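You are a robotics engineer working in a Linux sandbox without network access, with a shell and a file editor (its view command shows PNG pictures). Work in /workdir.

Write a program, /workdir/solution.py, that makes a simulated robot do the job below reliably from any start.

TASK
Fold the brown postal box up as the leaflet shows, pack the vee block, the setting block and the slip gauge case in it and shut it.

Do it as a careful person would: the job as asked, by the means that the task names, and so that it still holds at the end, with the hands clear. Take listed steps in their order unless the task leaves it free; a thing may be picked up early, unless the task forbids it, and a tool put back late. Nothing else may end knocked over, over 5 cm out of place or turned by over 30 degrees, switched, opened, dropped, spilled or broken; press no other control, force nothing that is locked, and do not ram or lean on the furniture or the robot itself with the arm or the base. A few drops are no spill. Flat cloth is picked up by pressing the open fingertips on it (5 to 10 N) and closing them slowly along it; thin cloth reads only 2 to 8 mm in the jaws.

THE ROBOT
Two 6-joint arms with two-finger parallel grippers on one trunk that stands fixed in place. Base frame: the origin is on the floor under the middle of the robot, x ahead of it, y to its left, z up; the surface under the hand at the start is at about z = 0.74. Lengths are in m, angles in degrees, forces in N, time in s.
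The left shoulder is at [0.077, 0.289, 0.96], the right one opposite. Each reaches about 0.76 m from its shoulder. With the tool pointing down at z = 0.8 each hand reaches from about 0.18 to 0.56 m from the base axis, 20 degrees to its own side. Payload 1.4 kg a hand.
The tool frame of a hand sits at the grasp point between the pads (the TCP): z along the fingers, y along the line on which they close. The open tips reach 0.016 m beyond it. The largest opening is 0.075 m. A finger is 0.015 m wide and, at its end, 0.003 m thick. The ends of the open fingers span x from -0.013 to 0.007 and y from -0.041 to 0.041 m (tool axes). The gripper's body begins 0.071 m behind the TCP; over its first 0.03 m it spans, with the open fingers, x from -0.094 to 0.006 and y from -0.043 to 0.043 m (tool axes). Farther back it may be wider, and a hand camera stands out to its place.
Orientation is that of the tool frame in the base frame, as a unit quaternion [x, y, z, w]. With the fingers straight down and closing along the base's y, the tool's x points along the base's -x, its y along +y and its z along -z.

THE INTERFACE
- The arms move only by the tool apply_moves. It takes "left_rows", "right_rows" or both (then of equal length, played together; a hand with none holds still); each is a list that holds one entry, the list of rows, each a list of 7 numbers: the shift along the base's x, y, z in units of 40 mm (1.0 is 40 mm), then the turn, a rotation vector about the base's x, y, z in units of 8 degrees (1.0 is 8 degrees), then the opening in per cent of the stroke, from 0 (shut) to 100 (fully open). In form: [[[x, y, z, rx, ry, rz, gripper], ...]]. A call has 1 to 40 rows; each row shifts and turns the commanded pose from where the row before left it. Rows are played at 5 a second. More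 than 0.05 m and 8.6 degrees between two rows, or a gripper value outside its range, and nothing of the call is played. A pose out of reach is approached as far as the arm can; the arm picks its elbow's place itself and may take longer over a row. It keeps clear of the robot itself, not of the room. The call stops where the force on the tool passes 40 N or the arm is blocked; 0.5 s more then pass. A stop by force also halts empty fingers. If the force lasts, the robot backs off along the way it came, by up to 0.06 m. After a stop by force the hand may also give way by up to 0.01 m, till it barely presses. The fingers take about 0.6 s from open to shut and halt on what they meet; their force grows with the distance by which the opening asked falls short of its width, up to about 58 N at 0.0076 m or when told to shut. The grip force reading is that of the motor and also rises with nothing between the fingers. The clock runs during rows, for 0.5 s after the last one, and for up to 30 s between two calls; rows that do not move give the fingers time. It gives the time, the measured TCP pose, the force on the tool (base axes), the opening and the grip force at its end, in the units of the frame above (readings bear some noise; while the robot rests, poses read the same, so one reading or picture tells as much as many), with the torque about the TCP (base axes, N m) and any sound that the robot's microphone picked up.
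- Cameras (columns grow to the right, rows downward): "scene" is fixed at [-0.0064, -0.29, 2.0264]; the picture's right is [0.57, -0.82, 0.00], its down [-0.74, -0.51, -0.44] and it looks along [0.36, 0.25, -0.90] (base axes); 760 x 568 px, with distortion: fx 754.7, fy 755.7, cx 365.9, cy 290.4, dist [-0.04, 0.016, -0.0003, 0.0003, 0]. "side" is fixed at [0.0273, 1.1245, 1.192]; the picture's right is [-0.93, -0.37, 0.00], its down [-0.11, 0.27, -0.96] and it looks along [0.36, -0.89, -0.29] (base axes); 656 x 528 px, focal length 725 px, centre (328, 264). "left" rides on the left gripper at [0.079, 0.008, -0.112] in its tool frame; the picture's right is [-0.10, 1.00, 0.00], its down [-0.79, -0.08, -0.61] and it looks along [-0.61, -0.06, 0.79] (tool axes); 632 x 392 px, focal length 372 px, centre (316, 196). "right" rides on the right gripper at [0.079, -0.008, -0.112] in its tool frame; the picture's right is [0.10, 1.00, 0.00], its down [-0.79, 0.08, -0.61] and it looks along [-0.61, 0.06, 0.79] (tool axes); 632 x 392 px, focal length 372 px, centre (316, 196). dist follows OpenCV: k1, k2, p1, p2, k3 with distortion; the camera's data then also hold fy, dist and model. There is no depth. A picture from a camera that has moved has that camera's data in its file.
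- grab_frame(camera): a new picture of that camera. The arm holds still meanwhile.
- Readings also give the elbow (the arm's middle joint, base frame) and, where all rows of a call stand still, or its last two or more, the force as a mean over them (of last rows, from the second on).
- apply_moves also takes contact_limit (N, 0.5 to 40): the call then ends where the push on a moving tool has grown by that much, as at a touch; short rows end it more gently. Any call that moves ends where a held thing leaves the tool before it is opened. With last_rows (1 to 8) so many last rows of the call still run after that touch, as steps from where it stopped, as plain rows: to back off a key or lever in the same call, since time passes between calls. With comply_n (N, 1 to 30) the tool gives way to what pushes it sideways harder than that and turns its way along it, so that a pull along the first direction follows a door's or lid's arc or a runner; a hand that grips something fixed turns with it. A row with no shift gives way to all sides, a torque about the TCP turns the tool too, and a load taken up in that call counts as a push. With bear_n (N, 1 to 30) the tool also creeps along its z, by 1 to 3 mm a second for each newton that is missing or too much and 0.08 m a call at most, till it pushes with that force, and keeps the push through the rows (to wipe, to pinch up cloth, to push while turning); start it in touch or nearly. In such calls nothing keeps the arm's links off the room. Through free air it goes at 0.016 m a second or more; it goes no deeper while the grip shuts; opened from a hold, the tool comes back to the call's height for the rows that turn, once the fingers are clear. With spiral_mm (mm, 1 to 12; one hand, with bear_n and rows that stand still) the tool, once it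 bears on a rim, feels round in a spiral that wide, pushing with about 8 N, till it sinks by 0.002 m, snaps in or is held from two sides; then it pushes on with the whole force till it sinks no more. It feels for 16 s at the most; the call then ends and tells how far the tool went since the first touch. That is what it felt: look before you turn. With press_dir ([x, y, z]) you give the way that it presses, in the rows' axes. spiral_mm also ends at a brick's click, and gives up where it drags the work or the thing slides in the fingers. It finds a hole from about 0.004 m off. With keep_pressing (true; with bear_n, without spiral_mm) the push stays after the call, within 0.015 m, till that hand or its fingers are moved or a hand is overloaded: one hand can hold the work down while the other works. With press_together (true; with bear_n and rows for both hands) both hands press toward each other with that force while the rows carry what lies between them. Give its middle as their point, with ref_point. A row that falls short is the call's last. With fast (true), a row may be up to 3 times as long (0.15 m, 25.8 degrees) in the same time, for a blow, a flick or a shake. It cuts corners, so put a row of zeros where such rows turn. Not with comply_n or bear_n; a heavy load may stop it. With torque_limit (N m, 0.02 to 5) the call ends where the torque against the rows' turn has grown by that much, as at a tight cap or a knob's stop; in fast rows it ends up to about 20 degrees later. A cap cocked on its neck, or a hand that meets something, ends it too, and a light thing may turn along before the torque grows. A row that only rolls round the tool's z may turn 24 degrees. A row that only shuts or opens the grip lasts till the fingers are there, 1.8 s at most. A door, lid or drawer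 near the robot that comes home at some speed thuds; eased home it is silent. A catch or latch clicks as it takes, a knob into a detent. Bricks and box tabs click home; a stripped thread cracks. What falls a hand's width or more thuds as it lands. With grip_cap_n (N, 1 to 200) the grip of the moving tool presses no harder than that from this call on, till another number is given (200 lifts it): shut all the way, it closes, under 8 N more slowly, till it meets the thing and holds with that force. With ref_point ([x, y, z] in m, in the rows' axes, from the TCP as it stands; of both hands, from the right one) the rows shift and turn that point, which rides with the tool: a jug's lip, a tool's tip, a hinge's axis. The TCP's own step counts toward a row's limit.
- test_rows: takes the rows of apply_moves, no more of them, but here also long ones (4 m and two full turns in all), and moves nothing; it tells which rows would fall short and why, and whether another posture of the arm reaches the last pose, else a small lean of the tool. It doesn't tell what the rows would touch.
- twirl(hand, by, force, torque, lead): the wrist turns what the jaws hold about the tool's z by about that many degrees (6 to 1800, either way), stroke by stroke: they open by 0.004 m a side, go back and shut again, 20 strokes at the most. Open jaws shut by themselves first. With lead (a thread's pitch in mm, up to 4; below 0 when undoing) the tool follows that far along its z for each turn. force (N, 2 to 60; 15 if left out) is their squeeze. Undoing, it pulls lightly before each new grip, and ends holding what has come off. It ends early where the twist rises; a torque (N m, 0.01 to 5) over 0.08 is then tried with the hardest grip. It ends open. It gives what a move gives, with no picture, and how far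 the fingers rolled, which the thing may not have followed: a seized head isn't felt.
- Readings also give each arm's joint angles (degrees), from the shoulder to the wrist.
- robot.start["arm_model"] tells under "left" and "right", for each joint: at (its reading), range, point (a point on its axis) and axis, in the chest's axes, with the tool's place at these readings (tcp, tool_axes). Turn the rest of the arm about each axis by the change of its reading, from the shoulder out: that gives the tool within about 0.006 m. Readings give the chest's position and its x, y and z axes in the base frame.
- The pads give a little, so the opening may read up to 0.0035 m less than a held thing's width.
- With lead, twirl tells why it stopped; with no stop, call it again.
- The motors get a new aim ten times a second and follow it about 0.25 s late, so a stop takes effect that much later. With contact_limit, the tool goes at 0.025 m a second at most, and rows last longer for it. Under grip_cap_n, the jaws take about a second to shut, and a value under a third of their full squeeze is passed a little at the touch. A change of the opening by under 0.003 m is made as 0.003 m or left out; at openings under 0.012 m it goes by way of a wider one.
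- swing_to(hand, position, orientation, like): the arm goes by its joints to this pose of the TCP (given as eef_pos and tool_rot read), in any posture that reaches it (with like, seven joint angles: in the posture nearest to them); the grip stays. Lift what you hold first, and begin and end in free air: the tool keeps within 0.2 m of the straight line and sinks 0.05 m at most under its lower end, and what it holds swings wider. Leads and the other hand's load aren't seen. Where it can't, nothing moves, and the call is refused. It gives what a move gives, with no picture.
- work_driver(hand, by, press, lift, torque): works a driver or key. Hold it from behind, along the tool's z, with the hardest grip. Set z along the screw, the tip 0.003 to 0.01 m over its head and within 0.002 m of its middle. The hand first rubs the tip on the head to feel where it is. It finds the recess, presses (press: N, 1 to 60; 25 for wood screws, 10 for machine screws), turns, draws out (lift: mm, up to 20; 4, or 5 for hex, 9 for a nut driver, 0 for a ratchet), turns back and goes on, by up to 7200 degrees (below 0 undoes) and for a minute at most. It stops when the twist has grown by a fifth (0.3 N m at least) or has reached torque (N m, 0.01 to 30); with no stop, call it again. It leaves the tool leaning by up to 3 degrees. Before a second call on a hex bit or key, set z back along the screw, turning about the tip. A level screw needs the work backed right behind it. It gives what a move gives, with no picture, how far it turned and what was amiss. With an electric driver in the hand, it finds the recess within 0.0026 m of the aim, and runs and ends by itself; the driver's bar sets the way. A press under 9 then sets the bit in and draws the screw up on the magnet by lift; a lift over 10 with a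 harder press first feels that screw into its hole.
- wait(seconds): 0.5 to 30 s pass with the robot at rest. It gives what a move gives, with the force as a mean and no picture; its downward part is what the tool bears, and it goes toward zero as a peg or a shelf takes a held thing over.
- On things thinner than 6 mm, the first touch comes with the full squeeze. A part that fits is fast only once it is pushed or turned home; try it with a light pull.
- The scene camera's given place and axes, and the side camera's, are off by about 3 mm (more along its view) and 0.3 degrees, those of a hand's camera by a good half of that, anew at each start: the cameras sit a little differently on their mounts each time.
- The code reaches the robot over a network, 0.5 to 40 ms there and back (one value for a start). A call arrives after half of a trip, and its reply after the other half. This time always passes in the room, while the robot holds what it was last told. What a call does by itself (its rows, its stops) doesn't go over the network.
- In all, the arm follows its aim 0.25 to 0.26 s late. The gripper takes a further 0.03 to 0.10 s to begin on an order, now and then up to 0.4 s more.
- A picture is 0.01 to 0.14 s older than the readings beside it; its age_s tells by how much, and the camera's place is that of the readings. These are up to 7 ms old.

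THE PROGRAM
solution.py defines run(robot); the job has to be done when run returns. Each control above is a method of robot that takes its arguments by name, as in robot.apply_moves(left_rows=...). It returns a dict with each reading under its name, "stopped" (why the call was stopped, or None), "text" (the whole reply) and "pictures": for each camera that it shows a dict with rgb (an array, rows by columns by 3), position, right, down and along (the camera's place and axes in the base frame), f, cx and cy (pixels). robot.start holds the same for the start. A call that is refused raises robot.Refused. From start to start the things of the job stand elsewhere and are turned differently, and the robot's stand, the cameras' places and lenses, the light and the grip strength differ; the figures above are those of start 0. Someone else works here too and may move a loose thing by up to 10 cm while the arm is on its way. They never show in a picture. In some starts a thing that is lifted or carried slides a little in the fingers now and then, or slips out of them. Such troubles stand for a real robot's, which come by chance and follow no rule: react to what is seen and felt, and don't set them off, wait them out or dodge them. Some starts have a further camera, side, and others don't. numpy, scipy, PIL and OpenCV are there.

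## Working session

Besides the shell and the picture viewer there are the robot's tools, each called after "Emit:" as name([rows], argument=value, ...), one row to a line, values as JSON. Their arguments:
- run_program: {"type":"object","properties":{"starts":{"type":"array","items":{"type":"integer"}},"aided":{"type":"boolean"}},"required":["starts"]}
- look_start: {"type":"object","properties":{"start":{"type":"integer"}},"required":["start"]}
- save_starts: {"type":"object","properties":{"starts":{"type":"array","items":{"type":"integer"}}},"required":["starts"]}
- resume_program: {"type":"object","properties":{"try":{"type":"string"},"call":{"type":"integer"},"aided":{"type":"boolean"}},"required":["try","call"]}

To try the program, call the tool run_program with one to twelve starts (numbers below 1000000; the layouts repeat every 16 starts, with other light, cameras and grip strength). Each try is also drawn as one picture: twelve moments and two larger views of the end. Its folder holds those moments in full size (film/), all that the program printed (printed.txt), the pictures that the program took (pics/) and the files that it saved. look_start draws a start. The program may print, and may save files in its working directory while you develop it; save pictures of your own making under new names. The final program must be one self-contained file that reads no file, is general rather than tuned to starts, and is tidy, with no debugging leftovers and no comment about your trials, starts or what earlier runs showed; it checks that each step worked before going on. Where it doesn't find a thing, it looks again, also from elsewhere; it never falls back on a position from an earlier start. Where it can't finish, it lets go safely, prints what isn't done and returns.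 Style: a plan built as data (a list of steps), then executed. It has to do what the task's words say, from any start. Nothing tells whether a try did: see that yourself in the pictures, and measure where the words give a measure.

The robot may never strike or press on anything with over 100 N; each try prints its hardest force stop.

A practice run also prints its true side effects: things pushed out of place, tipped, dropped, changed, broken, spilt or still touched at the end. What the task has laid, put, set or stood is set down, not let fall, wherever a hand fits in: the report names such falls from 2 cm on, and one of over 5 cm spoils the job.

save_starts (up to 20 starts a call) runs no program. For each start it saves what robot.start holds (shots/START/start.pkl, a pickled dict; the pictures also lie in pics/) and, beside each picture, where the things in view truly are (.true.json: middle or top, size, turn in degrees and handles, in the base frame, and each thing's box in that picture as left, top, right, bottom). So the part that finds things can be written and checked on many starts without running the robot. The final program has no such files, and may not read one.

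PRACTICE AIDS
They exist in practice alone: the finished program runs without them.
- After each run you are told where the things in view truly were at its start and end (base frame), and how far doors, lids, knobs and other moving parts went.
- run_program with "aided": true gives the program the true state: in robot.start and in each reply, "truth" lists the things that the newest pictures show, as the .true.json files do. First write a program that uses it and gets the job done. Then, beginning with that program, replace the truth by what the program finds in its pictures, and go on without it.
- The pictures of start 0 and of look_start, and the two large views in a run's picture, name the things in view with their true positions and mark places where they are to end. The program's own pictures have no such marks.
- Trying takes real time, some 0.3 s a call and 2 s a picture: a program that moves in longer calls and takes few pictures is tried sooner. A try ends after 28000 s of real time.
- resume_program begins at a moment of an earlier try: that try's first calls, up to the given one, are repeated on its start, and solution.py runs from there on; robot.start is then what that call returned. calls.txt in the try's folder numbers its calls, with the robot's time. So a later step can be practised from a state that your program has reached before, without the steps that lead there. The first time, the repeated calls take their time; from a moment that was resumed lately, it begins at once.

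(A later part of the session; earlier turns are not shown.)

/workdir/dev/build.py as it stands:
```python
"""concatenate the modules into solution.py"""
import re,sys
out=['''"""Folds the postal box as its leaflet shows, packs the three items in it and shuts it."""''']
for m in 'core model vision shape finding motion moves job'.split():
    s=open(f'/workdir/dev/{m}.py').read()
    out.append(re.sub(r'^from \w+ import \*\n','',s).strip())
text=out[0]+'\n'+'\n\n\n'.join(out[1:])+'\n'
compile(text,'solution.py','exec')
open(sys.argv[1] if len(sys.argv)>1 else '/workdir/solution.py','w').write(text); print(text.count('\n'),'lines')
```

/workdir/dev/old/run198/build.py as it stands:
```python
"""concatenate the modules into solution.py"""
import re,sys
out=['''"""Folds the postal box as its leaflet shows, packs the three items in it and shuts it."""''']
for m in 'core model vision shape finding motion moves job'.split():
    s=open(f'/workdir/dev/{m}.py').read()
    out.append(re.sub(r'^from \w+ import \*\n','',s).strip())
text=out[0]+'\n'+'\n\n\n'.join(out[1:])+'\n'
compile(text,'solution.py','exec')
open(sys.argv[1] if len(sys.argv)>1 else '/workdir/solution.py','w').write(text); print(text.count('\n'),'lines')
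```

View /workdir/v/a.png

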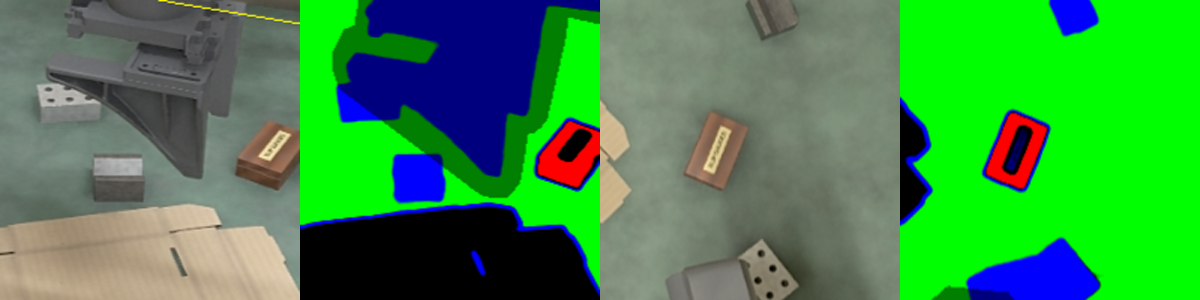

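```bash
cd /workdir && python3 dev/build.py && awk 'length>140' solution.py && python3 -c "import solution" && mkdir -p dev/old/run199 && cp solution.py dev/*.py dev/old/run199/; grep -nE "open\(|pickle|truth|start [0-9]|imwrite|TODO|#" solution.py | cut -c1-170; head -22 solution.py
```

```text
2376 lines
198:# The blank in mm, as it lies flat: u runs across it, v towards the lid. name: (parent, crease, outline)
456:# The outline of a finger as its camera sees it, in mm: tool x, distance out from its pad, tool z.
681:# Balls that stand for the hand, in mm: tool x, y, z and radius. A finger's y is counted out from its pad.
983:# Where each hand waits, with its camera on the middle of the table.
"""Folds the postal box as its leaflet shows, packs the three items in it and shuts it."""
import math
import re
from collections import Counter
from contextlib import suppress
from functools import lru_cache, partial
from itertools import product
from typing import Callable, NamedTuple

import cv2
import numpy as np
from scipy.ndimage import map_coordinates
from scipy.sparse.csgraph import dijkstra
from scipy.spatial.distance import cdist
from scipy.spatial.transform import Rotation

HANDS = ('left', 'right')
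CAMERAS = ('scene', *HANDS)
TABLE_Z = 0.74
CARD = 0.003
TIP = 0.016
STROKE = 0.075
```

Emit:
run_program(starts=[48067,310013,310007,820021,70016,820010,820008,310014,310015,310018,820004,820011])

```text
start 48067: the program did not end by itself; ended at 598 s after 255 calls; force stops 0; side effects: none; picture: runs/202_start48067/film.png
truly, at the start (base frame, m): brown postal box middle [0.397, 0.093, 0.741], turned -73.0 degrees; vee block middle [0.354, -0.113, 0.752], turned 177.0 degrees; brown postal box inside top [0.398, 0.093, 0.743], turned -73.0 degrees; setting block middle [0.438, -0.135, 0.75], turned -26.0 degrees; slip gauge case middle [0.566, -0.158, 0.751], turned -71.0 degrees; brown postal box front wall middle [0.31, 0.066, 0.741], turned to -0.0 degrees (shut 90.0, open 0.0); brown postal box wall top middle [0.288, 0.06, 0.741], turned to -0.0 degrees (shut 90.0, open 0.0); brown postal box inner wall middle [0.267, 0.054, 0.741], turned to -0.0 degrees (shut 90.0, open 0.0); brown postal box left front ear middle [0.28, 0.162, 0.741], turned to -0.0 degrees (shut 90.0, open 0.0); brown postal box left side middle [0.368, 0.189, 0.741], turned to 0.0 degrees (shut 90.0, open 0.0); brown postal box right front ear middle [0.338, -0.03, 0.741], turned to 0.0 degrees (shut 90.0, open 0.0); brown postal box right side middle [0.426, -0.004, 0.741], turned to 0.0 degrees (shut 90.0, open 0.0); brown postal box back wall middle [0.484, 0.119, 0.741], turned to -0.0 degrees (shut 90.0, open 0.0); brown postal box left back ear middle [0.454, 0.215, 0.741], turned to 0.0 degrees (shut 90.0, open 0.0); brown postal box right back ear middle [0.512, 0.022, 0.741], turned to 0.0 degrees (shut 90.0, open 0.0); brown postal box lid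 middle [0.566, 0.143, 0.741], turned to -0.0 degrees (shut 90.0, open 0.0)
truly, at the end (base frame, m): brown postal box middle [0.438, 0.089, 0.742], turned 15.0 degrees; vee block middle [0.354, -0.113, 0.752], turned 177.0 degrees; brown postal box inside top [0.437, 0.09, 0.743], turned 15.0 degrees; setting block middle [0.438, -0.135, 0.75], turned -26.0 degrees; slip gauge case middle [0.566, -0.158, 0.751], turned -71.0 degrees; brown postal box lid flap middle [0.371, 0.337, 0.742], turned to 0.0 degrees (shut 90.0, open 0.0); brown postal box left lid wing middle [0.304, 0.238, 0.742], turned to 0.1 degrees (shut 90.0, open 0.0); brown postal box lid middle [0.392, 0.259, 0.742], turned to 0.2 degrees (shut 90.0, open 0.0); brown postal box right lid wing middle [0.48, 0.285, 0.742], turned to 0.0 degrees (shut 90.0, open 0.0); brown postal box left back ear middle [0.362, 0.141, 0.76], turned to 84.6 degrees (shut 90.0, open 0.0); brown postal box back wall middle [0.414, 0.176, 0.742], turned to -0.2 degrees (shut 90.0, open 0.0); brown postal box right back ear middle [0.477, 0.173, 0.76], turned to 82.1 degrees (shut 90.0, open 0.0); brown postal box left side middle [0.359, 0.068, 0.761], turned to 90.9 degrees (shut 90.0, open 0.0); brown postal box left front ear middle [0.4, 0.007, 0.76], turned to 87.3 degrees (shut 90.0, open 0.0); brown postal box wall top middle [0.463, -0.003, 0.774], turned to 54.6 degrees (shut 90.0, open 0.0); brown postal box inner wall middle [0.459, 0.01, 0.791], turned to 28.2 degrees (shut 90.0, open 0.0)
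truly, parts that move: brown postal box front wall turns from 90 (shut) to 0 (open) degrees: -0 at the start, -0 to 88.2 on the way, 49.6 at the end; brown postal box wall top turns from 90 (shut) to 0 (open) degrees: -0 at the start, -0 to 97.6 on the way, 54.6 at the end; brown postal box inner wall turns from 90 (shut) to 0 (open) degrees: -0 at the start, -0 to 55.6 on the way, 28.2 at the end; brown postal box left front ear turns from 90 (shut) to 0 (open) degrees: -0 at the start, -35.1 to 89.4 on the way, 87.3 at the end; brown postal box left side turns from 90 (shut) to 0 (open) degrees: 0 at the start, 0 to 149.4 on the way, 90.9 at the end; brown postal box right front ear turns from 90 (shut) to 0 (open) degrees: 0 at the start, -50.5 to 89.4 on the way, 86.6 at the end; brown postal box right side turns from 90 (shut) to 0 (open) degrees: 0 at the start, 0 to 155 on the way, 90 at the end; brown postal box back wall turns from 90 (shut) to 0 (open) degrees: -0 at the start, -0.2 to -0 on the way, -0.2 at the end

start 310013: the program ran to its end; ended at 1441 s after 706 calls; force stops 1, the hardest at 40 N; side effects: none; picture: runs/202_start310013/film.png
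truly, at the start (base frame, m): brown postal box middle [0.387, 0.067, 0.741], turned -58.0 degrees; vee block middle [0.435, -0.087, 0.752], turned -70.0 degrees; brown postal box inside top [0.389, 0.067, 0.743], turned -58.0 degrees; setting block middle [0.521, -0.191, 0.75], turned 27.0 degrees; slip gauge case middle [0.309, -0.175, 0.751], turned -102.0 degrees; brown postal box front wall middle [0.31, 0.019, 0.741], turned to -0.0 degrees (shut 90.0, open 0.0); brown postal box left side middle [0.334, 0.152, 0.741], turned to 0.0 degrees (shut 90.0, open 0.0); brown postal box left front ear middle [0.257, 0.103, 0.741], turned to 0.0 degrees (shut 90.0, open 0.0); brown postal box wall top middle [0.291, 0.007, 0.741], turned to 0.0 degrees (shut 90.0, open 0.0); brown postal box inner wall middle [0.273, -0.005, 0.741], turned to 0.0 degrees (shut 90.0, open 0.0); brown postal box back wall middle [0.465, 0.114, 0.741], turned to -0.0 degrees (shut 90.0, open 0.0); brown postal box left back ear middle [0.411, 0.199, 0.741], turned to 0.0 degrees (shut 90.0, open 0.0); brown postal box right side middle [0.441, -0.019, 0.741], turned to 0.0 degrees (shut 90.0, open 0.0); brown postal box right front ear middle [0.363, -0.067, 0.741], turned to 0.0 degrees (shut 90.0, open 0.0); brown postal box right back ear middle [0.517, 0.029, 0.741], turned to 0.0 degrees (shut 90.0, open 0.0); brown postal box lid middle [0.537, 0.16, 0.741], turned to 0.0 degrees (shut 90.0, open 0.0)
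truly, at the end (base frame, m): brown postal box middle [0.395, 0.073, 0.741], turned -13.0 degrees; vee block middle [0.426, 0.037, 0.755], turned -103.0 degrees; brown postal box inside top [0.396, 0.075, 0.743], turned -13.0 degrees; setting block middle [0.36, 0.053, 0.753], turned -13.0 degrees; slip gauge case middle [0.395, 0.117, 0.754], turned -13.0 degrees; brown postal box left back ear middle [0.353, 0.153, 0.759], turned to 89.4 degrees (shut 90.0, open 0.0); brown postal box back wall middle [0.411, 0.144, 0.761], turned to 87.0 degrees (shut 90.0, open 0.0); brown postal box left lid wing middle [0.323, 0.095, 0.762], turned to 97.8 degrees (shut 90.0, open 0.0); brown postal box left side middle [0.316, 0.091, 0.761], turned to 92.0 degrees (shut 90.0, open 0.0); brown postal box wall top middle [0.38, 0.006, 0.779], turned to 89.7 degrees (shut 90.0, open 0.0); brown postal box right back ear middle [0.469, 0.127, 0.76], turned to 89.3 degrees (shut 90.0, open 0.0); brown postal box lid middle [0.397, 0.08, 0.776], turned to 95.9 degrees (shut 90.0, open 0.0); brown postal box front wall middle [0.379, 0.003, 0.761], turned to 89.2 degrees (shut 90.0, open 0.0); brown postal box left front ear middle [0.324, 0.019, 0.759], turned to 89.5 degrees (shut 90.0, open 0.0); brown postal box inner wall middle [0.381, 0.01, 0.761], turned to 89.2 degrees (shut 90.0, open 0.0); brown postal box right front ear middle [0.436, -0.006, 0.76], turned to 89.5 degrees (shut 90.0, open 0.0)
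truly, parts that move: brown postal box front wall turns from 90 (shut) to 0 (open) degrees: -0 at the start, -0 to 90.7 on the way, 89.2 at the end; brown postal box left side turns from 90 (shut) to 0 (open) degrees: 0 at the start, 0 to 151 on the way, 92 at the end; brown postal box left front ear turns from 90 (shut) to 0 (open) degrees: 0 at the start, -48.6 to 90 on the way, 89.5 at the end; brown postal box wall top turns from 90 (shut) to 0 (open) degrees: 0 at the start, 0 to 97.9 on the way, 89.7 at the end; brown postal box inner wall turns from 90 (shut) to 0 (open) degrees: 0 at the start, 0 to 115.4 on the way, 89.2 at the end; brown postal box back wall turns from 90 (shut) to 0 (open) degrees: -0 at the start, -0.3 to 90.7 on the way, 87 at the end; brown postal box left back ear turns from 90 (shut) to 0 (open) degrees: 0 at the start, -48.1 to 89.4 on the way, 89.4 at the end; brown postal box right side turns from 90 (shut) to 0 (open) degrees: 0 at the start, -0.2 to 152.4 on the way, 90.5 at the end
find the blank and the items: the vee block is not in sight
find the blank and the items: the vee block is not in sight
turn the wing+ in: stopped in row 7 (right hand): the force on the tool passed its limit at 40 N (the readings are from after the stop); the commanded pose is now the measured one

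start 310007: the program ran to its end; ended at 1366 s after 645 calls; force stops 0; side effects: none; picture: runs/202_start310007/film.png
truly, at the start (base frame, m): brown postal box middle [0.376, 0.185, 0.741], turned -56.0 degrees; vee block middle [0.565, -0.147, 0.752], turned -65.0 degrees; brown postal box inside top [0.377, 0.186, 0.743], turned -56.0 degrees; setting block middle [0.505, -0.09, 0.75], turned 25.0 degrees; slip gauge case middle [0.554, 0.016, 0.751], turned 26.0 degrees; brown postal box front wall middle [0.301, 0.134, 0.741], turned to -0.0 degrees (shut 90.0, open 0.0); brown postal box left side middle [0.319, 0.268, 0.741], turned to 0.0 degrees (shut 90.0, open 0.0); brown postal box wall top middle [0.282, 0.121, 0.741], turned to 0.0 degrees (shut 90.0, open 0.0); brown postal box left front ear middle [0.244, 0.216, 0.741], turned to 0.0 degrees (shut 90.0, open 0.0); brown postal box inner wall middle [0.264, 0.109, 0.741], turned to 0.0 degrees (shut 90.0, open 0.0); brown postal box back wall middle [0.451, 0.236, 0.741], turned to -0.0 degrees (shut 90.0, open 0.0); brown postal box right side middle [0.432, 0.102, 0.741], turned to 0.0 degrees (shut 90.0, open 0.0); brown postal box left back ear middle [0.394, 0.318, 0.741], turned to 0.0 degrees (shut 90.0, open 0.0); brown postal box right front ear middle [0.356, 0.05, 0.741], turned to 0.0 degrees (shut 90.0, open 0.0); brown postal box right back ear middle [0.507, 0.152, 0.741], turned to 0.0 degrees (shut 90.0, open 0.0); brown postal box lid middle [0.522, 0.284, 0.741], turned to 0.0 degrees (shut 90.0, open 0.0)
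truly, at the end (base frame, m): brown postal box middle [0.397, 0.087, 0.741], turned 3.0 degrees; vee block middle [0.441, 0.06, 0.755], turned -88.0 degrees; brown postal box inside top [0.397, 0.088, 0.743], turned 3.0 degrees; setting block middle [0.37, 0.056, 0.753], turned 2.0 degrees; slip gauge case middle [0.394, 0.117, 0.754], turned 3.0 degrees; brown postal box left back ear middle [0.335, 0.152, 0.759], turned to 89.4 degrees (shut 90.0, open 0.0); brown postal box back wall middle [0.394, 0.159, 0.761], turned to 87.0 degrees (shut 90.0, open 0.0); brown postal box right back ear middle [0.453, 0.158, 0.759], turned to 89.4 degrees (shut 90.0, open 0.0); brown postal box lid middle [0.397, 0.094, 0.776], turned to 95.9 degrees (shut 90.0, open 0.0); brown postal box left lid wing middle [0.322, 0.088, 0.762], turned to 98.0 degrees (shut 90.0, open 0.0); brown postal box left side middle [0.317, 0.083, 0.761], turned to 92.0 degrees (shut 90.0, open 0.0); brown postal box wall top middle [0.401, 0.018, 0.779], turned to 93.1 degrees (shut 90.0, open 0.0); brown postal box right lid wing middle [0.472, 0.096, 0.762], turned to 96.4 degrees (shut 90.0, open 0.0); brown postal box front wall middle [0.401, 0.015, 0.761], turned to 89.2 degrees (shut 90.0, open 0.0); brown postal box right side middle [0.478, 0.091, 0.761], turned to 91.9 degrees (shut 90.0, open 0.0); brown postal box inner wall middle [0.401, 0.022, 0.76], turned to 85.9 degrees (shut 90.0, open 0.0)
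truly, parts that move: brown postal box front wall turns from 90 (shut) to 0 (open) degrees: -0 at the start, -0 to 90.7 on the way, 89.2 at the end; brown postal box left side turns from 90 (shut) to 0 (open) degrees: 0 at the start, 0 to 156.4 on the way, 92 at the end; brown postal box wall top turns from 90 (shut) to 0 (open) degrees: 0 at the start, 0 to 98.4 on the way, 93.1 at the end; brown postal box left front ear turns from 90 (shut) to 0 (open) degrees: 0 at the start, -60.7 to 90 on the way, 89.5 at the end; brown postal box inner wall turns from 90 (shut) to 0 (open) degrees: 0 at the start, 0 to 111.4 on the way, 85.9 at the end; brown postal box back wall turns from 90 (shut) to 0 (open) degrees: -0 at the start, -0.2 to 90.7 on the way, 87 at the end; brown postal box right side turns from 90 (shut) to 0 (open) degrees: 0 at the start, 0 to 153.7 on the way, 91.9 at the end; brown postal box left back ear turns from 90 (shut) to 0 (open) degrees: 0 at the start, -62.2 to 90.1 on the way, 89.4 at the end
find the blank and the items: the setting block is not in sight
pack the setting block: stopped in row 4 (right hand): the held thing left the tool; the commanded pose is now the measured one
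pack the slip gauge case: the slip gauge case has been moved

start 820021: the program ran to its end; ended at 1383 s after 661 calls; force stops 0; side effects: none; picture: runs/202_start820021/film.png
truly, at the start (base frame, m): brown postal box middle [0.327, 0.159, 0.741], turned 156.0 degrees; vee block middle [0.552, 0.074, 0.752], turned 115.0 degrees; brown postal box inside top [0.326, 0.157, 0.743], turned 156.0 degrees; setting block middle [0.387, -0.158, 0.75], turned -143.0 degrees; slip gauge case middle [0.68, 0.029, 0.751], turned -40.0 degrees; brown postal box front wall middle [0.364, 0.242, 0.741], turned to -0.0 degrees (shut 90.0, open 0.0); brown postal box left lid wing middle [0.338, -0.041, 0.741], turned to 0.0 degrees (shut 90.0, open 0.0); brown postal box wall top middle [0.373, 0.262, 0.741], turned to -0.0 degrees (shut 90.0, open 0.0); brown postal box inner wall middle [0.382, 0.282, 0.741], turned to 0.0 degrees (shut 90.0, open 0.0); brown postal box right side middle [0.235, 0.2, 0.741], turned to 0.0 degrees (shut 90.0, open 0.0); brown postal box lid flap middle [0.222, -0.076, 0.741], turned to 0.0 degrees (shut 90.0, open 0.0); brown postal box lid middle [0.255, -0.002, 0.741], turned to -0.0 degrees (shut 90.0, open 0.0); brown postal box left back ear middle [0.382, 0.036, 0.741], turned to 0.0 degrees (shut 90.0, open 0.0); brown postal box left front ear middle [0.456, 0.202, 0.741], turned to -0.0 degrees (shut 90.0, open 0.0); brown postal box left side middle [0.419, 0.118, 0.741], turned to 0.0 degrees (shut 90.0, open 0.0); brown postal box back wall middle [0.29, 0.076, 0.741], turned to -0.0 degrees (shut 90.0, open 0.0)
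truly, at the end (base frame, m): brown postal box middle [0.398, 0.07, 0.741], turned -14.0 degrees; vee block middle [0.427, 0.035, 0.755], turned 76.0 degrees; brown postal box inside top [0.399, 0.072, 0.743], turned -14.0 degrees; setting block middle [0.365, 0.057, 0.753], turned 167.0 degrees; slip gauge case middle [0.411, 0.107, 0.754], turned -14.0 degrees; box leaflet middle [0.566, 0.438, 0.873], turned -69.0 degrees; brown postal box back wall middle [0.415, 0.141, 0.761], turned to 86.6 degrees (shut 90.0, open 0.0); brown postal box left lid wing middle [0.326, 0.092, 0.766], turned to 98.5 degrees (shut 90.0, open 0.0); brown postal box left side middle [0.32, 0.089, 0.761], turned to 92.0 degrees (shut 90.0, open 0.0); brown postal box wall top middle [0.382, 0.004, 0.779], turned to 92.0 degrees (shut 90.0, open 0.0); brown postal box lid middle [0.4, 0.077, 0.78], turned to 92.7 degrees (shut 90.0, open 0.0); brown postal box front wall middle [0.381, 0.0, 0.761], turned to 89.2 degrees (shut 90.0, open 0.0); brown postal box left front ear middle [0.326, 0.017, 0.759], turned to 89.5 degrees (shut 90.0, open 0.0); brown postal box inner wall middle [0.383, 0.007, 0.76], turned to 87.0 degrees (shut 90.0, open 0.0); brown postal box lid flap middle [0.384, 0.012, 0.766], turned to 86.2 degrees (shut 90.0, open 0.0); brown postal box right lid wing middle [0.472, 0.057, 0.766], turned to 98.8 degrees (shut 90.0, open 0.0)
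truly, parts that move: brown postal box front wall turns from 90 (shut) to 0 (open) degrees: -0 at the start, -0 to 90.7 on the way, 89.2 at the end; brown postal box left lid wing turns from 90 (shut) to 0 (open) degrees: 0 at the start, -0.1 to 145.3 on the way, 98.5 at the end; brown postal box wall top turns from 90 (shut) to 0 (open) degrees: -0 at the start, -0 to 98 on the way, 92 at the end; brown postal box inner wall turns from 90 (shut) to 0 (open) degrees: 0 at the start, 0 to 113.5 on the way, 87 at the end; brown postal box right side turns from 90 (shut) to 0 (open) degrees: 0 at the start, 0 to 154.3 on the way, 91.4 at the end; brown postal box lid flap turns from 90 (shut) to 0 (open) degrees: 0 at the start, -1.5 to 112.7 on the way, 86.2 at the end; brown postal box lid turns from 90 (shut) to 0 (open) degrees: -0 at the start, -0.5 to 92.7 on the way, 92.7 at the end; brown postal box left back ear turns from 90 (shut) to 0 (open) degrees: 0 at the start, -33.2 to 89.4 on the way, 89.4 at the end
find the blank and the items: the setting block is not in sight
roll the inner wall over: the right hand fell short

start 70016: the program ran to its end; ended at 1241 s after 528 calls; force stops 0; side effects: none; picture: runs/202_start70016/film.png
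truly, at the start (base frame, m): brown postal box middle [0.37, 0.101, 0.741], turned 39.0 degrees; vee block middle [0.513, -0.14, 0.752], turned -109.0 degrees; brown postal box inside top [0.369, 0.102, 0.743], turned 39.0 degrees; setting block middle [0.63, -0.214, 0.75], turned -19.0 degrees; slip gauge case middle [0.442, -0.224, 0.751], turned 87.0 degrees; brown postal box left side middle [0.292, 0.038, 0.741], turned to 0.0 degrees (shut 90.0, open 0.0); brown postal box left back ear middle [0.236, 0.108, 0.741], turned to 0.0 degrees (shut 90.0, open 0.0); brown postal box left front ear middle [0.349, -0.034, 0.741], turned to 0.0 degrees (shut 90.0, open 0.0); brown postal box back wall middle [0.314, 0.171, 0.741], turned to -0.0 degrees (shut 90.0, open 0.0); brown postal box front wall middle [0.427, 0.03, 0.741], turned to -0.0 degrees (shut 90.0, open 0.0); brown postal box left lid wing middle [0.188, 0.183, 0.741], turned to 0.0 degrees (shut 90.0, open 0.0); brown postal box wall top middle [0.441, 0.012, 0.741], turned to 0.0 degrees (shut 90.0, open 0.0); brown postal box inner wall middle [0.455, -0.005, 0.741], turned to 0.0 degrees (shut 90.0, open 0.0); brown postal box lid middle [0.26, 0.238, 0.741], turned to 0.0 degrees (shut 90.0, open 0.0); brown postal box right side middle [0.449, 0.163, 0.741], turned to 0.0 degrees (shut 90.0, open 0.0); brown postal box right back ear middle [0.393, 0.233, 0.741], turned to 0.0 degrees (shut 90.0, open 0.0)
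truly, at the end (base frame, m): brown postal box middle [0.395, 0.067, 0.741], turned -13.0 degrees; vee block middle [0.426, 0.033, 0.755], turned -102.0 degrees; brown postal box inside top [0.395, 0.069, 0.743], turned -13.0 degrees; setting block middle [0.358, 0.047, 0.753], turned -12.0 degrees; slip gauge case middle [0.403, 0.101, 0.754], turned -12.0 degrees; brown postal box left back ear middle [0.352, 0.147, 0.759], turned to 89.4 degrees (shut 90.0, open 0.0); brown postal box back wall middle [0.41, 0.138, 0.761], turned to 86.9 degrees (shut 90.0, open 0.0); brown postal box left lid wing middle [0.323, 0.088, 0.762], turned to 98.3 degrees (shut 90.0, open 0.0); brown postal box left side middle [0.316, 0.085, 0.761], turned to 92.0 degrees (shut 90.0, open 0.0); brown postal box wall top middle [0.38, 0.0, 0.779], turned to 90.2 degrees (shut 90.0, open 0.0); brown postal box right back ear middle [0.467, 0.121, 0.76], turned to 89.3 degrees (shut 90.0, open 0.0); brown postal box front wall middle [0.379, -0.003, 0.761], turned to 89.2 degrees (shut 90.0, open 0.0); brown postal box lid middle [0.396, 0.074, 0.776], turned to 95.8 degrees (shut 90.0, open 0.0); brown postal box left front ear middle [0.324, 0.013, 0.759], turned to 89.5 degrees (shut 90.0, open 0.0); brown postal box inner wall middle [0.38, 0.004, 0.761], turned to 88.7 degrees (shut 90.0, open 0.0); brown postal box lid flap middle [0.381, 0.008, 0.758], turned to 83.6 degrees (shut 90.0, open 0.0)
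truly, parts that move: brown postal box left side turns from 90 (shut) to 0 (open) degrees: 0 at the start, -0.7 to 149.1 on the way, 92 at the end; brown postal box left back ear turns from 90 (shut) to 0 (open) degrees: 0 at the start, -38.9 to 89.4 on the way, 89.4 at the end; brown postal box left front ear turns from 90 (shut) to 0 (open) degrees: 0 at the start, -40 to 90 on the way, 89.5 at the end; brown postal box back wall turns from 90 (shut) to 0 (open) degrees: -0 at the start, -0.4 to 90.7 on the way, 86.9 at the end; brown postal box front wall turns from 90 (shut) to 0 (open) degrees: -0 at the start, -0 to 90.7 on the way, 89.2 at the end; brown postal box left lid wing turns from 90 (shut) to 0 (open) degrees: 0 at the start, 0 to 149 on the way, 98.3 at the end; brown postal box wall top turns from 90 (shut) to 0 (open) degrees: 0 at the start, 0 to 98.3 on the way, 90.2 at the end; brown postal box inner wall turns from 90 (shut) to 0 (open) degrees: 0 at the start, 0 to 113.5 on the way, 88.7 at the end

start 820010: the program ran to its end; ended at 1370 s after 611 calls; force stops 1, the hardest at 40 N; side effects: none; picture: runs/202_start820010/film.png
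truly, at the start (base frame, m): brown postal box middle [0.454, 0.24, 0.741], turned -18.0 degrees; vee block middle [0.722, 0.026, 0.752], turned 140.0 degrees; brown postal box inside top [0.455, 0.242, 0.743], turned -18.0 degrees; setting block middle [0.466, -0.09, 0.75], turned 66.0 degrees; slip gauge case middle [0.558, 0.012, 0.751], turned 5.0 degrees; brown postal box left side middle [0.358, 0.271, 0.741], turned to 0.0 degrees (shut 90.0, open 0.0); brown postal box left front ear middle [0.33, 0.184, 0.741], turned to 0.0 degrees (shut 90.0, open 0.0); brown postal box left back ear middle [0.387, 0.357, 0.741], turned to 0.0 degrees (shut 90.0, open 0.0); brown postal box front wall middle [0.426, 0.154, 0.741], turned to -0.0 degrees (shut 90.0, open 0.0); brown postal box wall top middle [0.419, 0.132, 0.741], turned to 0.0 degrees (shut 90.0, open 0.0); brown postal box inner wall middle [0.412, 0.112, 0.741], turned to 0.0 degrees (shut 90.0, open 0.0); brown postal box back wall middle [0.482, 0.326, 0.741], turned to -0.0 degrees (shut 90.0, open 0.0); brown postal box left lid wing middle [0.423, 0.438, 0.741], turned to 0.0 degrees (shut 90.0, open 0.0); brown postal box right side middle [0.55, 0.209, 0.741], turned to 0.0 degrees (shut 90.0, open 0.0); brown postal box lid middle [0.509, 0.408, 0.741], turned to 0.0 degrees (shut 90.0, open 0.0); brown postal box right front ear middle [0.521, 0.122, 0.741], turned to 0.0 degrees (shut 90.0, open 0.0)
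truly, at the end (base frame, m): brown postal box middle [0.4, 0.134, 0.741], turned -11.0 degrees; vee block middle [0.425, 0.099, 0.755], turned 78.0 degrees; brown postal box inside top [0.401, 0.136, 0.743], turned -11.0 degrees; setting block middle [0.361, 0.11, 0.753], turned -16.0 degrees; slip gauge case middle [0.405, 0.17, 0.754], turned -12.0 degrees; brown postal box left back ear middle [0.356, 0.213, 0.759], turned to 89.4 degrees (shut 90.0, open 0.0); brown postal box back wall middle [0.415, 0.205, 0.761], turned to 86.7 degrees (shut 90.0, open 0.0); brown postal box left lid wing middle [0.328, 0.153, 0.765], turned to 98.3 degrees (shut 90.0, open 0.0); brown postal box left side middle [0.321, 0.15, 0.761], turned to 92.0 degrees (shut 90.0, open 0.0); brown postal box lid middle [0.402, 0.141, 0.779], turned to 93.9 degrees (shut 90.0, open 0.0); brown postal box right back ear middle [0.472, 0.19, 0.76], turned to 89.3 degrees (shut 90.0, open 0.0); brown postal box right lid wing middle [0.475, 0.124, 0.765], turned to 98.7 degrees (shut 90.0, open 0.0); brown postal box left front ear middle [0.331, 0.078, 0.759], turned to 89.5 degrees (shut 90.0, open 0.0); brown postal box wall top middle [0.387, 0.067, 0.779], turned to 90.0 degrees (shut 90.0, open 0.0); brown postal box right side middle [0.48, 0.118, 0.761], turned to 91.5 degrees (shut 90.0, open 0.0); brown postal box lid flap middle [0.388, 0.075, 0.763], turned to 85.3 degrees (shut 90.0, open 0.0)
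truly, parts that move: brown postal box left side turns from 90 (shut) to 0 (open) degrees: 0 at the start, 0 to 159.3 on the way, 92 at the end; brown postal box left front ear turns from 90 (shut) to 0 (open) degrees: 0 at the start, -75 to 90 on the way, 89.5 at the end; brown postal box left back ear turns from 90 (shut) to 0 (open) degrees: 0 at the start, -76.1 to 90 on the way, 89.4 at the end; brown postal box front wall turns from 90 (shut) to 0 (open) degrees: -0 at the start, -0.1 to 90.7 on the way, 89.2 at the end; brown postal box wall top turns from 90 (shut) to 0 (open) degrees: 0 at the start, 0 to 97.8 on the way, 90 at the end; brown postal box inner wall turns from 90 (shut) to 0 (open) degrees: 0 at the start, 0 to 113.5 on the way, 89 at the end; brown postal box back wall turns from 90 (shut) to 0 (open) degrees: -0 at the start, -0.2 to 90.7 on the way, 86.7 at the end; brown postal box left lid wing turns from 90 (shut) to 0 (open) degrees: 0 at the start, 0 to 143 on the way, 98.3 at the end
crease the side-: stopped in row 18 (left hand): the force on the tool passed its limit at 40 N (the readings are from after the stop); the commanded pose is now the measured one
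pack the vee block: stopped in row 5 (right hand): the held thing left the tool; the commanded pose is now the measured one

start 820008: the program ran to its end; ended at 1140 s after 519 calls; force stops 0; side effects: none; picture: runs/202_start820008/film.png
truly, at the start (base frame, m): brown postal box middle [0.4, 0.185, 0.741], turned 11.0 degrees; vee block middle [0.441, -0.069, 0.752], turned -178.0 degrees; brown postal box inside top [0.4, 0.187, 0.743], turned 11.0 degrees; setting block middle [0.628, 0.002, 0.75], turned -154.0 degrees; slip gauge case middle [0.62, 0.161, 0.751], turned 163.0 degrees; brown postal box left back ear middle [0.285, 0.255, 0.741], turned to 0.0 degrees (shut 90.0, open 0.0); brown postal box left side middle [0.301, 0.166, 0.741], turned to 0.0 degrees (shut 90.0, open 0.0); brown postal box back wall middle [0.383, 0.274, 0.741], turned to -0.0 degrees (shut 90.0, open 0.0); brown postal box left lid wing middle [0.277, 0.344, 0.741], turned to 0.0 degrees (shut 90.0, open 0.0); brown postal box lid middle [0.367, 0.358, 0.741], turned to 0.0 degrees (shut 90.0, open 0.0); brown postal box left front ear middle [0.318, 0.076, 0.741], turned to 0.0 degrees (shut 90.0, open 0.0); brown postal box front wall middle [0.417, 0.096, 0.741], turned to -0.0 degrees (shut 90.0, open 0.0); brown postal box right back ear middle [0.482, 0.292, 0.741], turned to 0.0 degrees (shut 90.0, open 0.0); brown postal box right side middle [0.499, 0.204, 0.741], turned to 0.0 degrees (shut 90.0, open 0.0); brown postal box inner wall middle [0.425, 0.052, 0.741], turned to 0.0 degrees (shut 90.0, open 0.0); brown postal box wall top middle [0.421, 0.074, 0.741], turned to 0.0 degrees (shut 90.0, open 0.0)
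truly, at the end (base frame, m): brown postal box middle [0.398, 0.113, 0.741], turned -11.0 degrees; vee block middle [0.424, 0.081, 0.755], turned 81.0 degrees; brown postal box inside top [0.398, 0.114, 0.743], turned -11.0 degrees; setting block middle [0.364, 0.092, 0.753], turned 172.0 degrees; slip gauge case middle [0.403, 0.149, 0.754], turned 169.0 degrees; brown postal box left back ear middle [0.353, 0.191, 0.759], turned to 89.4 degrees (shut 90.0, open 0.0); brown postal box back wall middle [0.412, 0.184, 0.761], turned to 86.7 degrees (shut 90.0, open 0.0); box leaflet middle [0.582, 0.471, 0.873], turned -46.0 degrees; brown postal box left lid wing middle [0.325, 0.132, 0.765], turned to 97.4 degrees (shut 90.0, open 0.0); brown postal box left side middle [0.318, 0.128, 0.761], turned to 92.0 degrees (shut 90.0, open 0.0); brown postal box lid middle [0.399, 0.12, 0.779], turned to 93.7 degrees (shut 90.0, open 0.0); brown postal box right back ear middle [0.469, 0.168, 0.76], turned to 89.3 degrees (shut 90.0, open 0.0); brown postal box right lid wing middle [0.472, 0.103, 0.765], turned to 98.2 degrees (shut 90.0, open 0.0); brown postal box left front ear middle [0.328, 0.057, 0.759], turned to 89.5 degrees (shut 90.0, open 0.0); brown postal box right side middle [0.477, 0.097, 0.761], turned to 90.7 degrees (shut 90.0, open 0.0); brown postal box wall top middle [0.384, 0.045, 0.779], turned to 90.0 degrees (shut 90.0, open 0.0)
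truly, parts that move: brown postal box left back ear turns from 90 (shut) to 0 (open) degrees: 0 at the start, -36.4 to 90.1 on the way, 89.4 at the end; brown postal box left side turns from 90 (shut) to 0 (open) degrees: 0 at the start, -0.8 to 150.7 on the way, 92 at the end; brown postal box back wall turns from 90 (shut) to 0 (open) degrees: -0 at the start, -0.3 to 90.7 on the way, 86.7 at the end; brown postal box left lid wing turns from 90 (shut) to 0 (open) degrees: 0 at the start, -0.1 to 143.2 on the way, 97.4 at the end; brown postal box lid turns from 90 (shut) to 0 (open) degrees: 0 at the start, -0.6 to 93.7 on the way, 93.7 at the end; brown postal box left front ear turns from 90 (shut) to 0 (open) degrees: 0 at the start, -36.5 to 90 on the way, 89.5 at the end; brown postal box front wall turns from 90 (shut) to 0 (open) degrees: -0 at the start, -0.1 to 90.7 on the way, 89.2 at the end; brown postal box right back ear turns from 90 (shut) to 0 (open) degrees: 0 at the start, -44.4 to 89.3 on the way, 89.3 at the end

start 310014: the program ran to its end; ended at 1134 s after 522 calls; force stops 0; side effects: none; picture: runs/202_start310014/film.png
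truly, at the start (base frame, m): brown postal box middle [0.39, 0.076, 0.741], turned -26.0 degrees; vee block middle [0.65, -0.035, 0.752], turned -4.0 degrees; brown postal box inside top [0.391, 0.077, 0.743], turned -26.0 degrees; setting block middle [0.526, -0.017, 0.75], turned -84.0 degrees; slip gauge case middle [0.524, -0.2, 0.751], turned -46.0 degrees; brown postal box left front ear middle [0.259, 0.038, 0.741], turned to 0.0 degrees (shut 90.0, open 0.0); brown postal box left side middle [0.299, 0.12, 0.741], turned to 0.0 degrees (shut 90.0, open 0.0); brown postal box inner wall middle [0.331, -0.046, 0.741], turned to 0.0 degrees (shut 90.0, open 0.0); brown postal box wall top middle [0.34, -0.026, 0.741], turned to 0.0 degrees (shut 90.0, open 0.0); brown postal box front wall middle [0.35, -0.006, 0.741], turned to -0.0 degrees (shut 90.0, open 0.0); brown postal box left back ear middle [0.339, 0.201, 0.741], turned to 0.0 degrees (shut 90.0, open 0.0); brown postal box right front ear middle [0.44, -0.051, 0.741], turned to 0.0 degrees (shut 90.0, open 0.0); brown postal box back wall middle [0.43, 0.157, 0.741], turned to -0.0 degrees (shut 90.0, open 0.0); brown postal box right side middle [0.48, 0.032, 0.741], turned to 0.0 degrees (shut 90.0, open 0.0); brown postal box left lid wing middle [0.387, 0.277, 0.741], turned to 0.0 degrees (shut 90.0, open 0.0); brown postal box lid middle [0.467, 0.234, 0.741], turned to 0.0 degrees (shut 90.0, open 0.0)
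truly, at the end (base frame, m): brown postal box middle [0.395, 0.063, 0.741], turned -12.0 degrees; vee block middle [0.426, 0.033, 0.755], turned -11.0 degrees; brown postal box inside top [0.395, 0.064, 0.743], turned -12.0 degrees; setting block middle [0.357, 0.039, 0.753], turned 168.0 degrees; slip gauge case middle [0.406, 0.102, 0.754], turned -11.0 degrees; brown postal box left back ear middle [0.352, 0.142, 0.759], turned to 89.4 degrees (shut 90.0, open 0.0); brown postal box back wall middle [0.41, 0.134, 0.761], turned to 86.9 degrees (shut 90.0, open 0.0); brown postal box wall top middle [0.381, -0.005, 0.779], turned to 93.1 degrees (shut 90.0, open 0.0); brown postal box left lid wing middle [0.323, 0.083, 0.762], turned to 98.2 degrees (shut 90.0, open 0.0); brown postal box left side middle [0.316, 0.079, 0.761], turned to 91.9 degrees (shut 90.0, open 0.0); brown postal box front wall middle [0.38, -0.008, 0.761], turned to 89.2 degrees (shut 90.0, open 0.0); brown postal box left front ear middle [0.325, 0.008, 0.76], turned to 89.5 degrees (shut 90.0, open 0.0); brown postal box right back ear middle [0.468, 0.117, 0.76], turned to 89.3 degrees (shut 90.0, open 0.0); brown postal box inner wall middle [0.382, -0.001, 0.76], turned to 85.8 degrees (shut 90.0, open 0.0); brown postal box lid middle [0.397, 0.069, 0.776], turned to 95.8 degrees (shut 90.0, open 0.0); brown postal box lid flap middle [0.382, 0.004, 0.758], turned to 83.5 degrees (shut 90.0, open 0.0)
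truly, parts that move: brown postal box left front ear turns from 90 (shut) to 0 (open) degrees: 0 at the start, -32.8 to 93 on the way, 89.5 at the end; brown postal box left side turns from 90 (shut) to 0 (open) degrees: 0 at the start, -0.8 to 145.6 on the way, 91.9 at the end; brown postal box inner wall turns from 90 (shut) to 0 (open) degrees: 0 at the start, 0 to 111.8 on the way, 85.8 at the end; brown postal box wall top turns from 90 (shut) to 0 (open) degrees: 0 at the start, 0 to 98 on the way, 93.1 at the end; brown postal box front wall turns from 90 (shut) to 0 (open) degrees: -0 at the start, -0.1 to 90.8 on the way, 89.2 at the end; brown postal box left back ear turns from 90 (shut) to 0 (open) degrees: 0 at the start, -25.1 to 89.4 on the way, 89.4 at the end; brown postal box right front ear turns from 90 (shut) to 0 (open) degrees: 0 at the start, -27.2 to 93 on the way, 89.5 at the end; brown postal box back wall turns from 90 (shut) to 0 (open) degrees: -0 at the start, -0.3 to 90.7 on the way, 86.9 at the end
pack the vee block: stopped in row 8 (right hand): the held thing left the tool; the commanded pose is now the measured one
pack the vee block: stopped in row 5 (right hand): the held thing left the tool; the commanded pose is now the measured one

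start 310015: the program ran to its end; ended at 1106 s after 498 calls; force stops 0; side effects: none; picture: runs/202_start310015/film.png
truly, at the start (base frame, m): brown postal box middle [0.428, 0.008, 0.741], turned -45.0 degrees; vee block middle [0.608, -0.138, 0.752], turned -61.0 degrees; brown postal box inside top [0.429, 0.009, 0.743], turned -45.0 degrees; setting block middle [0.703, -0.279, 0.75], turned 60.0 degrees; slip gauge case middle [0.664, -0.053, 0.751], turned 60.0 degrees; brown postal box left side middle [0.357, 0.08, 0.741], turned to 0.0 degrees (shut 90.0, open 0.0); brown postal box left front ear middle [0.292, 0.015, 0.741], turned to 0.0 degrees (shut 90.0, open 0.0); brown postal box left back ear middle [0.422, 0.143, 0.741], turned to 0.0 degrees (shut 90.0, open 0.0); brown postal box front wall middle [0.364, -0.056, 0.741], turned to -0.0 degrees (shut 90.0, open 0.0); brown postal box wall top middle [0.348, -0.071, 0.741], turned to -0.0 degrees (shut 90.0, open 0.0); brown postal box inner wall middle [0.332, -0.087, 0.741], turned to -0.0 degrees (shut 90.0, open 0.0); brown postal box right front ear middle [0.434, -0.128, 0.741], turned to 0.0 degrees (shut 90.0, open 0.0); brown postal box back wall middle [0.493, 0.072, 0.741], turned to -0.0 degrees (shut 90.0, open 0.0); brown postal box left lid wing middle [0.491, 0.199, 0.741], turned to 0.0 degrees (shut 90.0, open 0.0); brown postal box right side middle [0.499, -0.063, 0.741], turned to 0.0 degrees (shut 90.0, open 0.0); brown postal box lid middle [0.554, 0.132, 0.741], turned to -0.0 degrees (shut 90.0, open 0.0)
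truly, at the end (base frame, m): brown postal box middle [0.456, 0.07, 0.741], turned -12.0 degrees; vee block middle [0.487, 0.037, 0.755], turned -102.0 degrees; brown postal box inside top [0.456, 0.072, 0.743], turned -12.0 degrees; setting block middle [0.419, 0.051, 0.753], turned -10.0 degrees; slip gauge case middle [0.463, 0.106, 0.754], turned -12.0 degrees; brown postal box left back ear middle [0.412, 0.15, 0.759], turned to 89.4 degrees (shut 90.0, open 0.0); brown postal box back wall middle [0.471, 0.142, 0.761], turned to 86.8 degrees (shut 90.0, open 0.0); brown postal box left lid wing middle [0.383, 0.091, 0.764], turned to 99.4 degrees (shut 90.0, open 0.0); brown postal box left side middle [0.376, 0.087, 0.761], turned to 92.0 degrees (shut 90.0, open 0.0); brown postal box wall top middle [0.441, 0.003, 0.779], turned to 90.0 degrees (shut 90.0, open 0.0); brown postal box left front ear middle [0.385, 0.016, 0.759], turned to 89.5 degrees (shut 90.0, open 0.0); brown postal box lid middle [0.457, 0.077, 0.778], turned to 94.3 degrees (shut 90.0, open 0.0); brown postal box front wall middle [0.441, 0.0, 0.761], turned to 89.2 degrees (shut 90.0, open 0.0); brown postal box right back ear middle [0.528, 0.125, 0.76], turned to 89.2 degrees (shut 90.0, open 0.0); brown postal box inner wall middle [0.442, 0.007, 0.761], turned to 88.9 degrees (shut 90.0, open 0.0); brown postal box lid flap middle [0.443, 0.012, 0.762], turned to 85.0 degrees (shut 90.0, open 0.0)
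truly, parts that move: brown postal box left side turns from 90 (shut) to 0 (open) degrees: 0 at the start, 0 to 151.4 on the way, 92 at the end; brown postal box left front ear turns from 90 (shut) to 0 (open) degrees: 0 at the start, -37.8 to 91.9 on the way, 89.5 at the end; brown postal box left back ear turns from 90 (shut) to 0 (open) degrees: 0 at the start, -39 to 89.4 on the way, 89.4 at the end; brown postal box front wall turns from 90 (shut) to 0 (open) degrees: -0 at the start, -0 to 90.7 on the way, 89.2 at the end; brown postal box wall top turns from 90 (shut) to 0 (open) degrees: -0 at the start, -0 to 98 on the way, 90 at the end; brown postal box inner wall turns from 90 (shut) to 0 (open) degrees: -0 at the start, -0 to 112.8 on the way, 88.9 at the end; brown postal box right front ear turns from 90 (shut) to 0 (open) degrees: 0 at the start, -71 to 90.7 on the way, 89.5 at the end; brown postal box back wall turns from 90 (shut) to 0 (open) degrees: -0 at the start, -0.2 to 90.7 on the way, 86.8 at the end

start 310018: the program ran to its end; ended at 1301 s after 591 calls; force stops 1, the hardest at 40 N; side effects: none; picture: runs/202_start310018/film.png
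truly, at the start (base frame, m): brown postal box middle [0.536, 0.079, 0.741], turned 134.0 degrees; vee block middle [0.641, -0.195, 0.752], turned 4.0 degrees; brown postal box inside top [0.535, 0.078, 0.743], turned 134.0 degrees; setting block middle [0.576, -0.114, 0.75], turned 121.0 degrees; slip gauge case middle [0.718, -0.002, 0.751], turned 96.0 degrees; brown postal box lid flap middle [0.352, -0.101, 0.741], turned to -0.0 degrees (shut 90.0, open 0.0); brown postal box lid middle [0.41, -0.044, 0.741], turned to -0.0 degrees (shut 90.0, open 0.0); brown postal box right back ear middle [0.402, 0.088, 0.741], turned to 0.0 degrees (shut 90.0, open 0.0); brown postal box right lid wing middle [0.345, 0.019, 0.741], turned to 0.0 degrees (shut 90.0, open 0.0); brown postal box left lid wing middle [0.472, -0.111, 0.741], turned to 0.0 degrees (shut 90.0, open 0.0); brown postal box right side middle [0.466, 0.151, 0.741], turned to 0.0 degrees (shut 90.0, open 0.0); brown postal box back wall middle [0.471, 0.015, 0.741], turned to -0.0 degrees (shut 90.0, open 0.0); brown postal box left back ear middle [0.542, -0.056, 0.741], turned to 0.0 degrees (shut 90.0, open 0.0); brown postal box right front ear middle [0.532, 0.215, 0.741], turned to -0.0 degrees (shut 90.0, open 0.0); brown postal box front wall middle [0.601, 0.142, 0.741], turned to -0.0 degrees (shut 90.0, open 0.0); brown postal box wall top middle [0.617, 0.158, 0.741], turned to -0.0 degrees (shut 90.0, open 0.0)
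truly, at the end (base frame, m): brown postal box middle [0.453, 0.067, 0.741], turned -13.0 degrees; vee block middle [0.484, 0.036, 0.755], turned -12.0 degrees; brown postal box inside top [0.454, 0.068, 0.743], turned -13.0 degrees; setting block middle [0.417, 0.047, 0.753], turned 167.0 degrees; slip gauge case middle [0.467, 0.104, 0.754], turned -12.0 degrees; brown postal box left back ear middle [0.411, 0.147, 0.759], turned to 89.4 degrees (shut 90.0, open 0.0); brown postal box back wall middle [0.47, 0.137, 0.761], turned to 86.9 degrees (shut 90.0, open 0.0); brown postal box left lid wing middle [0.382, 0.089, 0.762], turned to 98.4 degrees (shut 90.0, open 0.0); brown postal box left side middle [0.375, 0.085, 0.761], turned to 92.0 degrees (shut 90.0, open 0.0); brown postal box wall top middle [0.438, 0.0, 0.779], turned to 92.1 degrees (shut 90.0, open 0.0); brown postal box left front ear middle [0.382, 0.013, 0.759], turned to 89.5 degrees (shut 90.0, open 0.0); brown postal box front wall middle [0.437, -0.003, 0.761], turned to 89.2 degrees (shut 90.0, open 0.0); brown postal box lid middle [0.455, 0.074, 0.776], turned to 95.7 degrees (shut 90.0, open 0.0); brown postal box inner wall middle [0.439, 0.004, 0.76], turned to 86.8 degrees (shut 90.0, open 0.0); brown postal box lid flap middle [0.44, 0.008, 0.759], turned to 83.6 degrees (shut 90.0, open 0.0); brown postal box right back ear middle [0.527, 0.12, 0.76], turned to 89.3 degrees (shut 90.0, open 0.0)
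truly, parts that move: brown postal box lid flap turns from 90 (shut) to 0 (open) degrees: -0 at the start, -1.4 to 112.2 on the way, 83.6 at the end; brown postal box lid turns from 90 (shut) to 0 (open) degrees: -0 at the start, -1.1 to 95.7 on the way, 95.7 at the end; brown postal box right back ear turns from 90 (shut) to 0 (open) degrees: 0 at the start, -73.4 to 89.3 on the way, 89.3 at the end; brown postal box right lid wing turns from 90 (shut) to 0 (open) degrees: 0 at the start, 0 to 147.8 on the way, 98.1 at the end; brown postal box left lid wing turns from 90 (shut) to 0 (open) degrees: 0 at the start, -0.1 to 143.6 on the way, 98.4 at the end; brown postal box right side turns from 90 (shut) to 0 (open) degrees: 0 at the start, 0 to 159.1 on the way, 90.5 at the end; brown postal box back wall turns from 90 (shut) to 0 (open) degrees: -0 at the start, -0.2 to 90.7 on the way, 86.9 at the end; brown postal box left back ear turns from 90 (shut) to 0 (open) degrees: 0 at the start, -55.8 to 90.1 on the way, 89.4 at the end
turn the wing+ in: stopped in row 7 (right hand): the force on the tool passed its limit at 40 N (the readings are from after the stop); the commanded pose is now the measured one

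start 820004: the program ran to its end; ended at 1199 s after 527 calls; force stops 0; side effects: none; picture: runs/202_start820004/film.png
truly, at the start (base frame, m): brown postal box middle [0.377, 0.148, 0.741], turned -55.0 degrees; vee block middle [0.652, -0.135, 0.752], turned -51.0 degrees; brown postal box inside top [0.378, 0.149, 0.743], turned -55.0 degrees; setting block middle [0.594, -0.062, 0.75], turned -152.0 degrees; slip gauge case middle [0.717, -0.023, 0.751], turned 67.0 degrees; brown postal box left side middle [0.319, 0.23, 0.741], turned to 0.0 degrees (shut 90.0, open 0.0); brown postal box left back ear middle [0.393, 0.282, 0.741], turned to 0.0 degrees (shut 90.0, open 0.0); brown postal box left front ear middle [0.244, 0.177, 0.741], turned to 0.0 degrees (shut 90.0, open 0.0); brown postal box back wall middle [0.451, 0.2, 0.741], turned to -0.0 degrees (shut 90.0, open 0.0); brown postal box front wall middle [0.303, 0.096, 0.741], turned to -0.0 degrees (shut 90.0, open 0.0); brown postal box wall top middle [0.284, 0.083, 0.741], turned to 0.0 degrees (shut 90.0, open 0.0); brown postal box right front ear middle [0.36, 0.013, 0.741], turned to 0.0 degrees (shut 90.0, open 0.0); brown postal box inner wall middle [0.266, 0.07, 0.741], turned to 0.0 degrees (shut 90.0, open 0.0); brown postal box right side middle [0.435, 0.066, 0.741], turned to 0.0 degrees (shut 90.0, open 0.0); brown postal box left lid wing middle [0.471, 0.325, 0.741], turned to 0.0 degrees (shut 90.0, open 0.0); brown postal box lid middle [0.521, 0.25, 0.741], turned to 0.0 degrees (shut 90.0, open 0.0)
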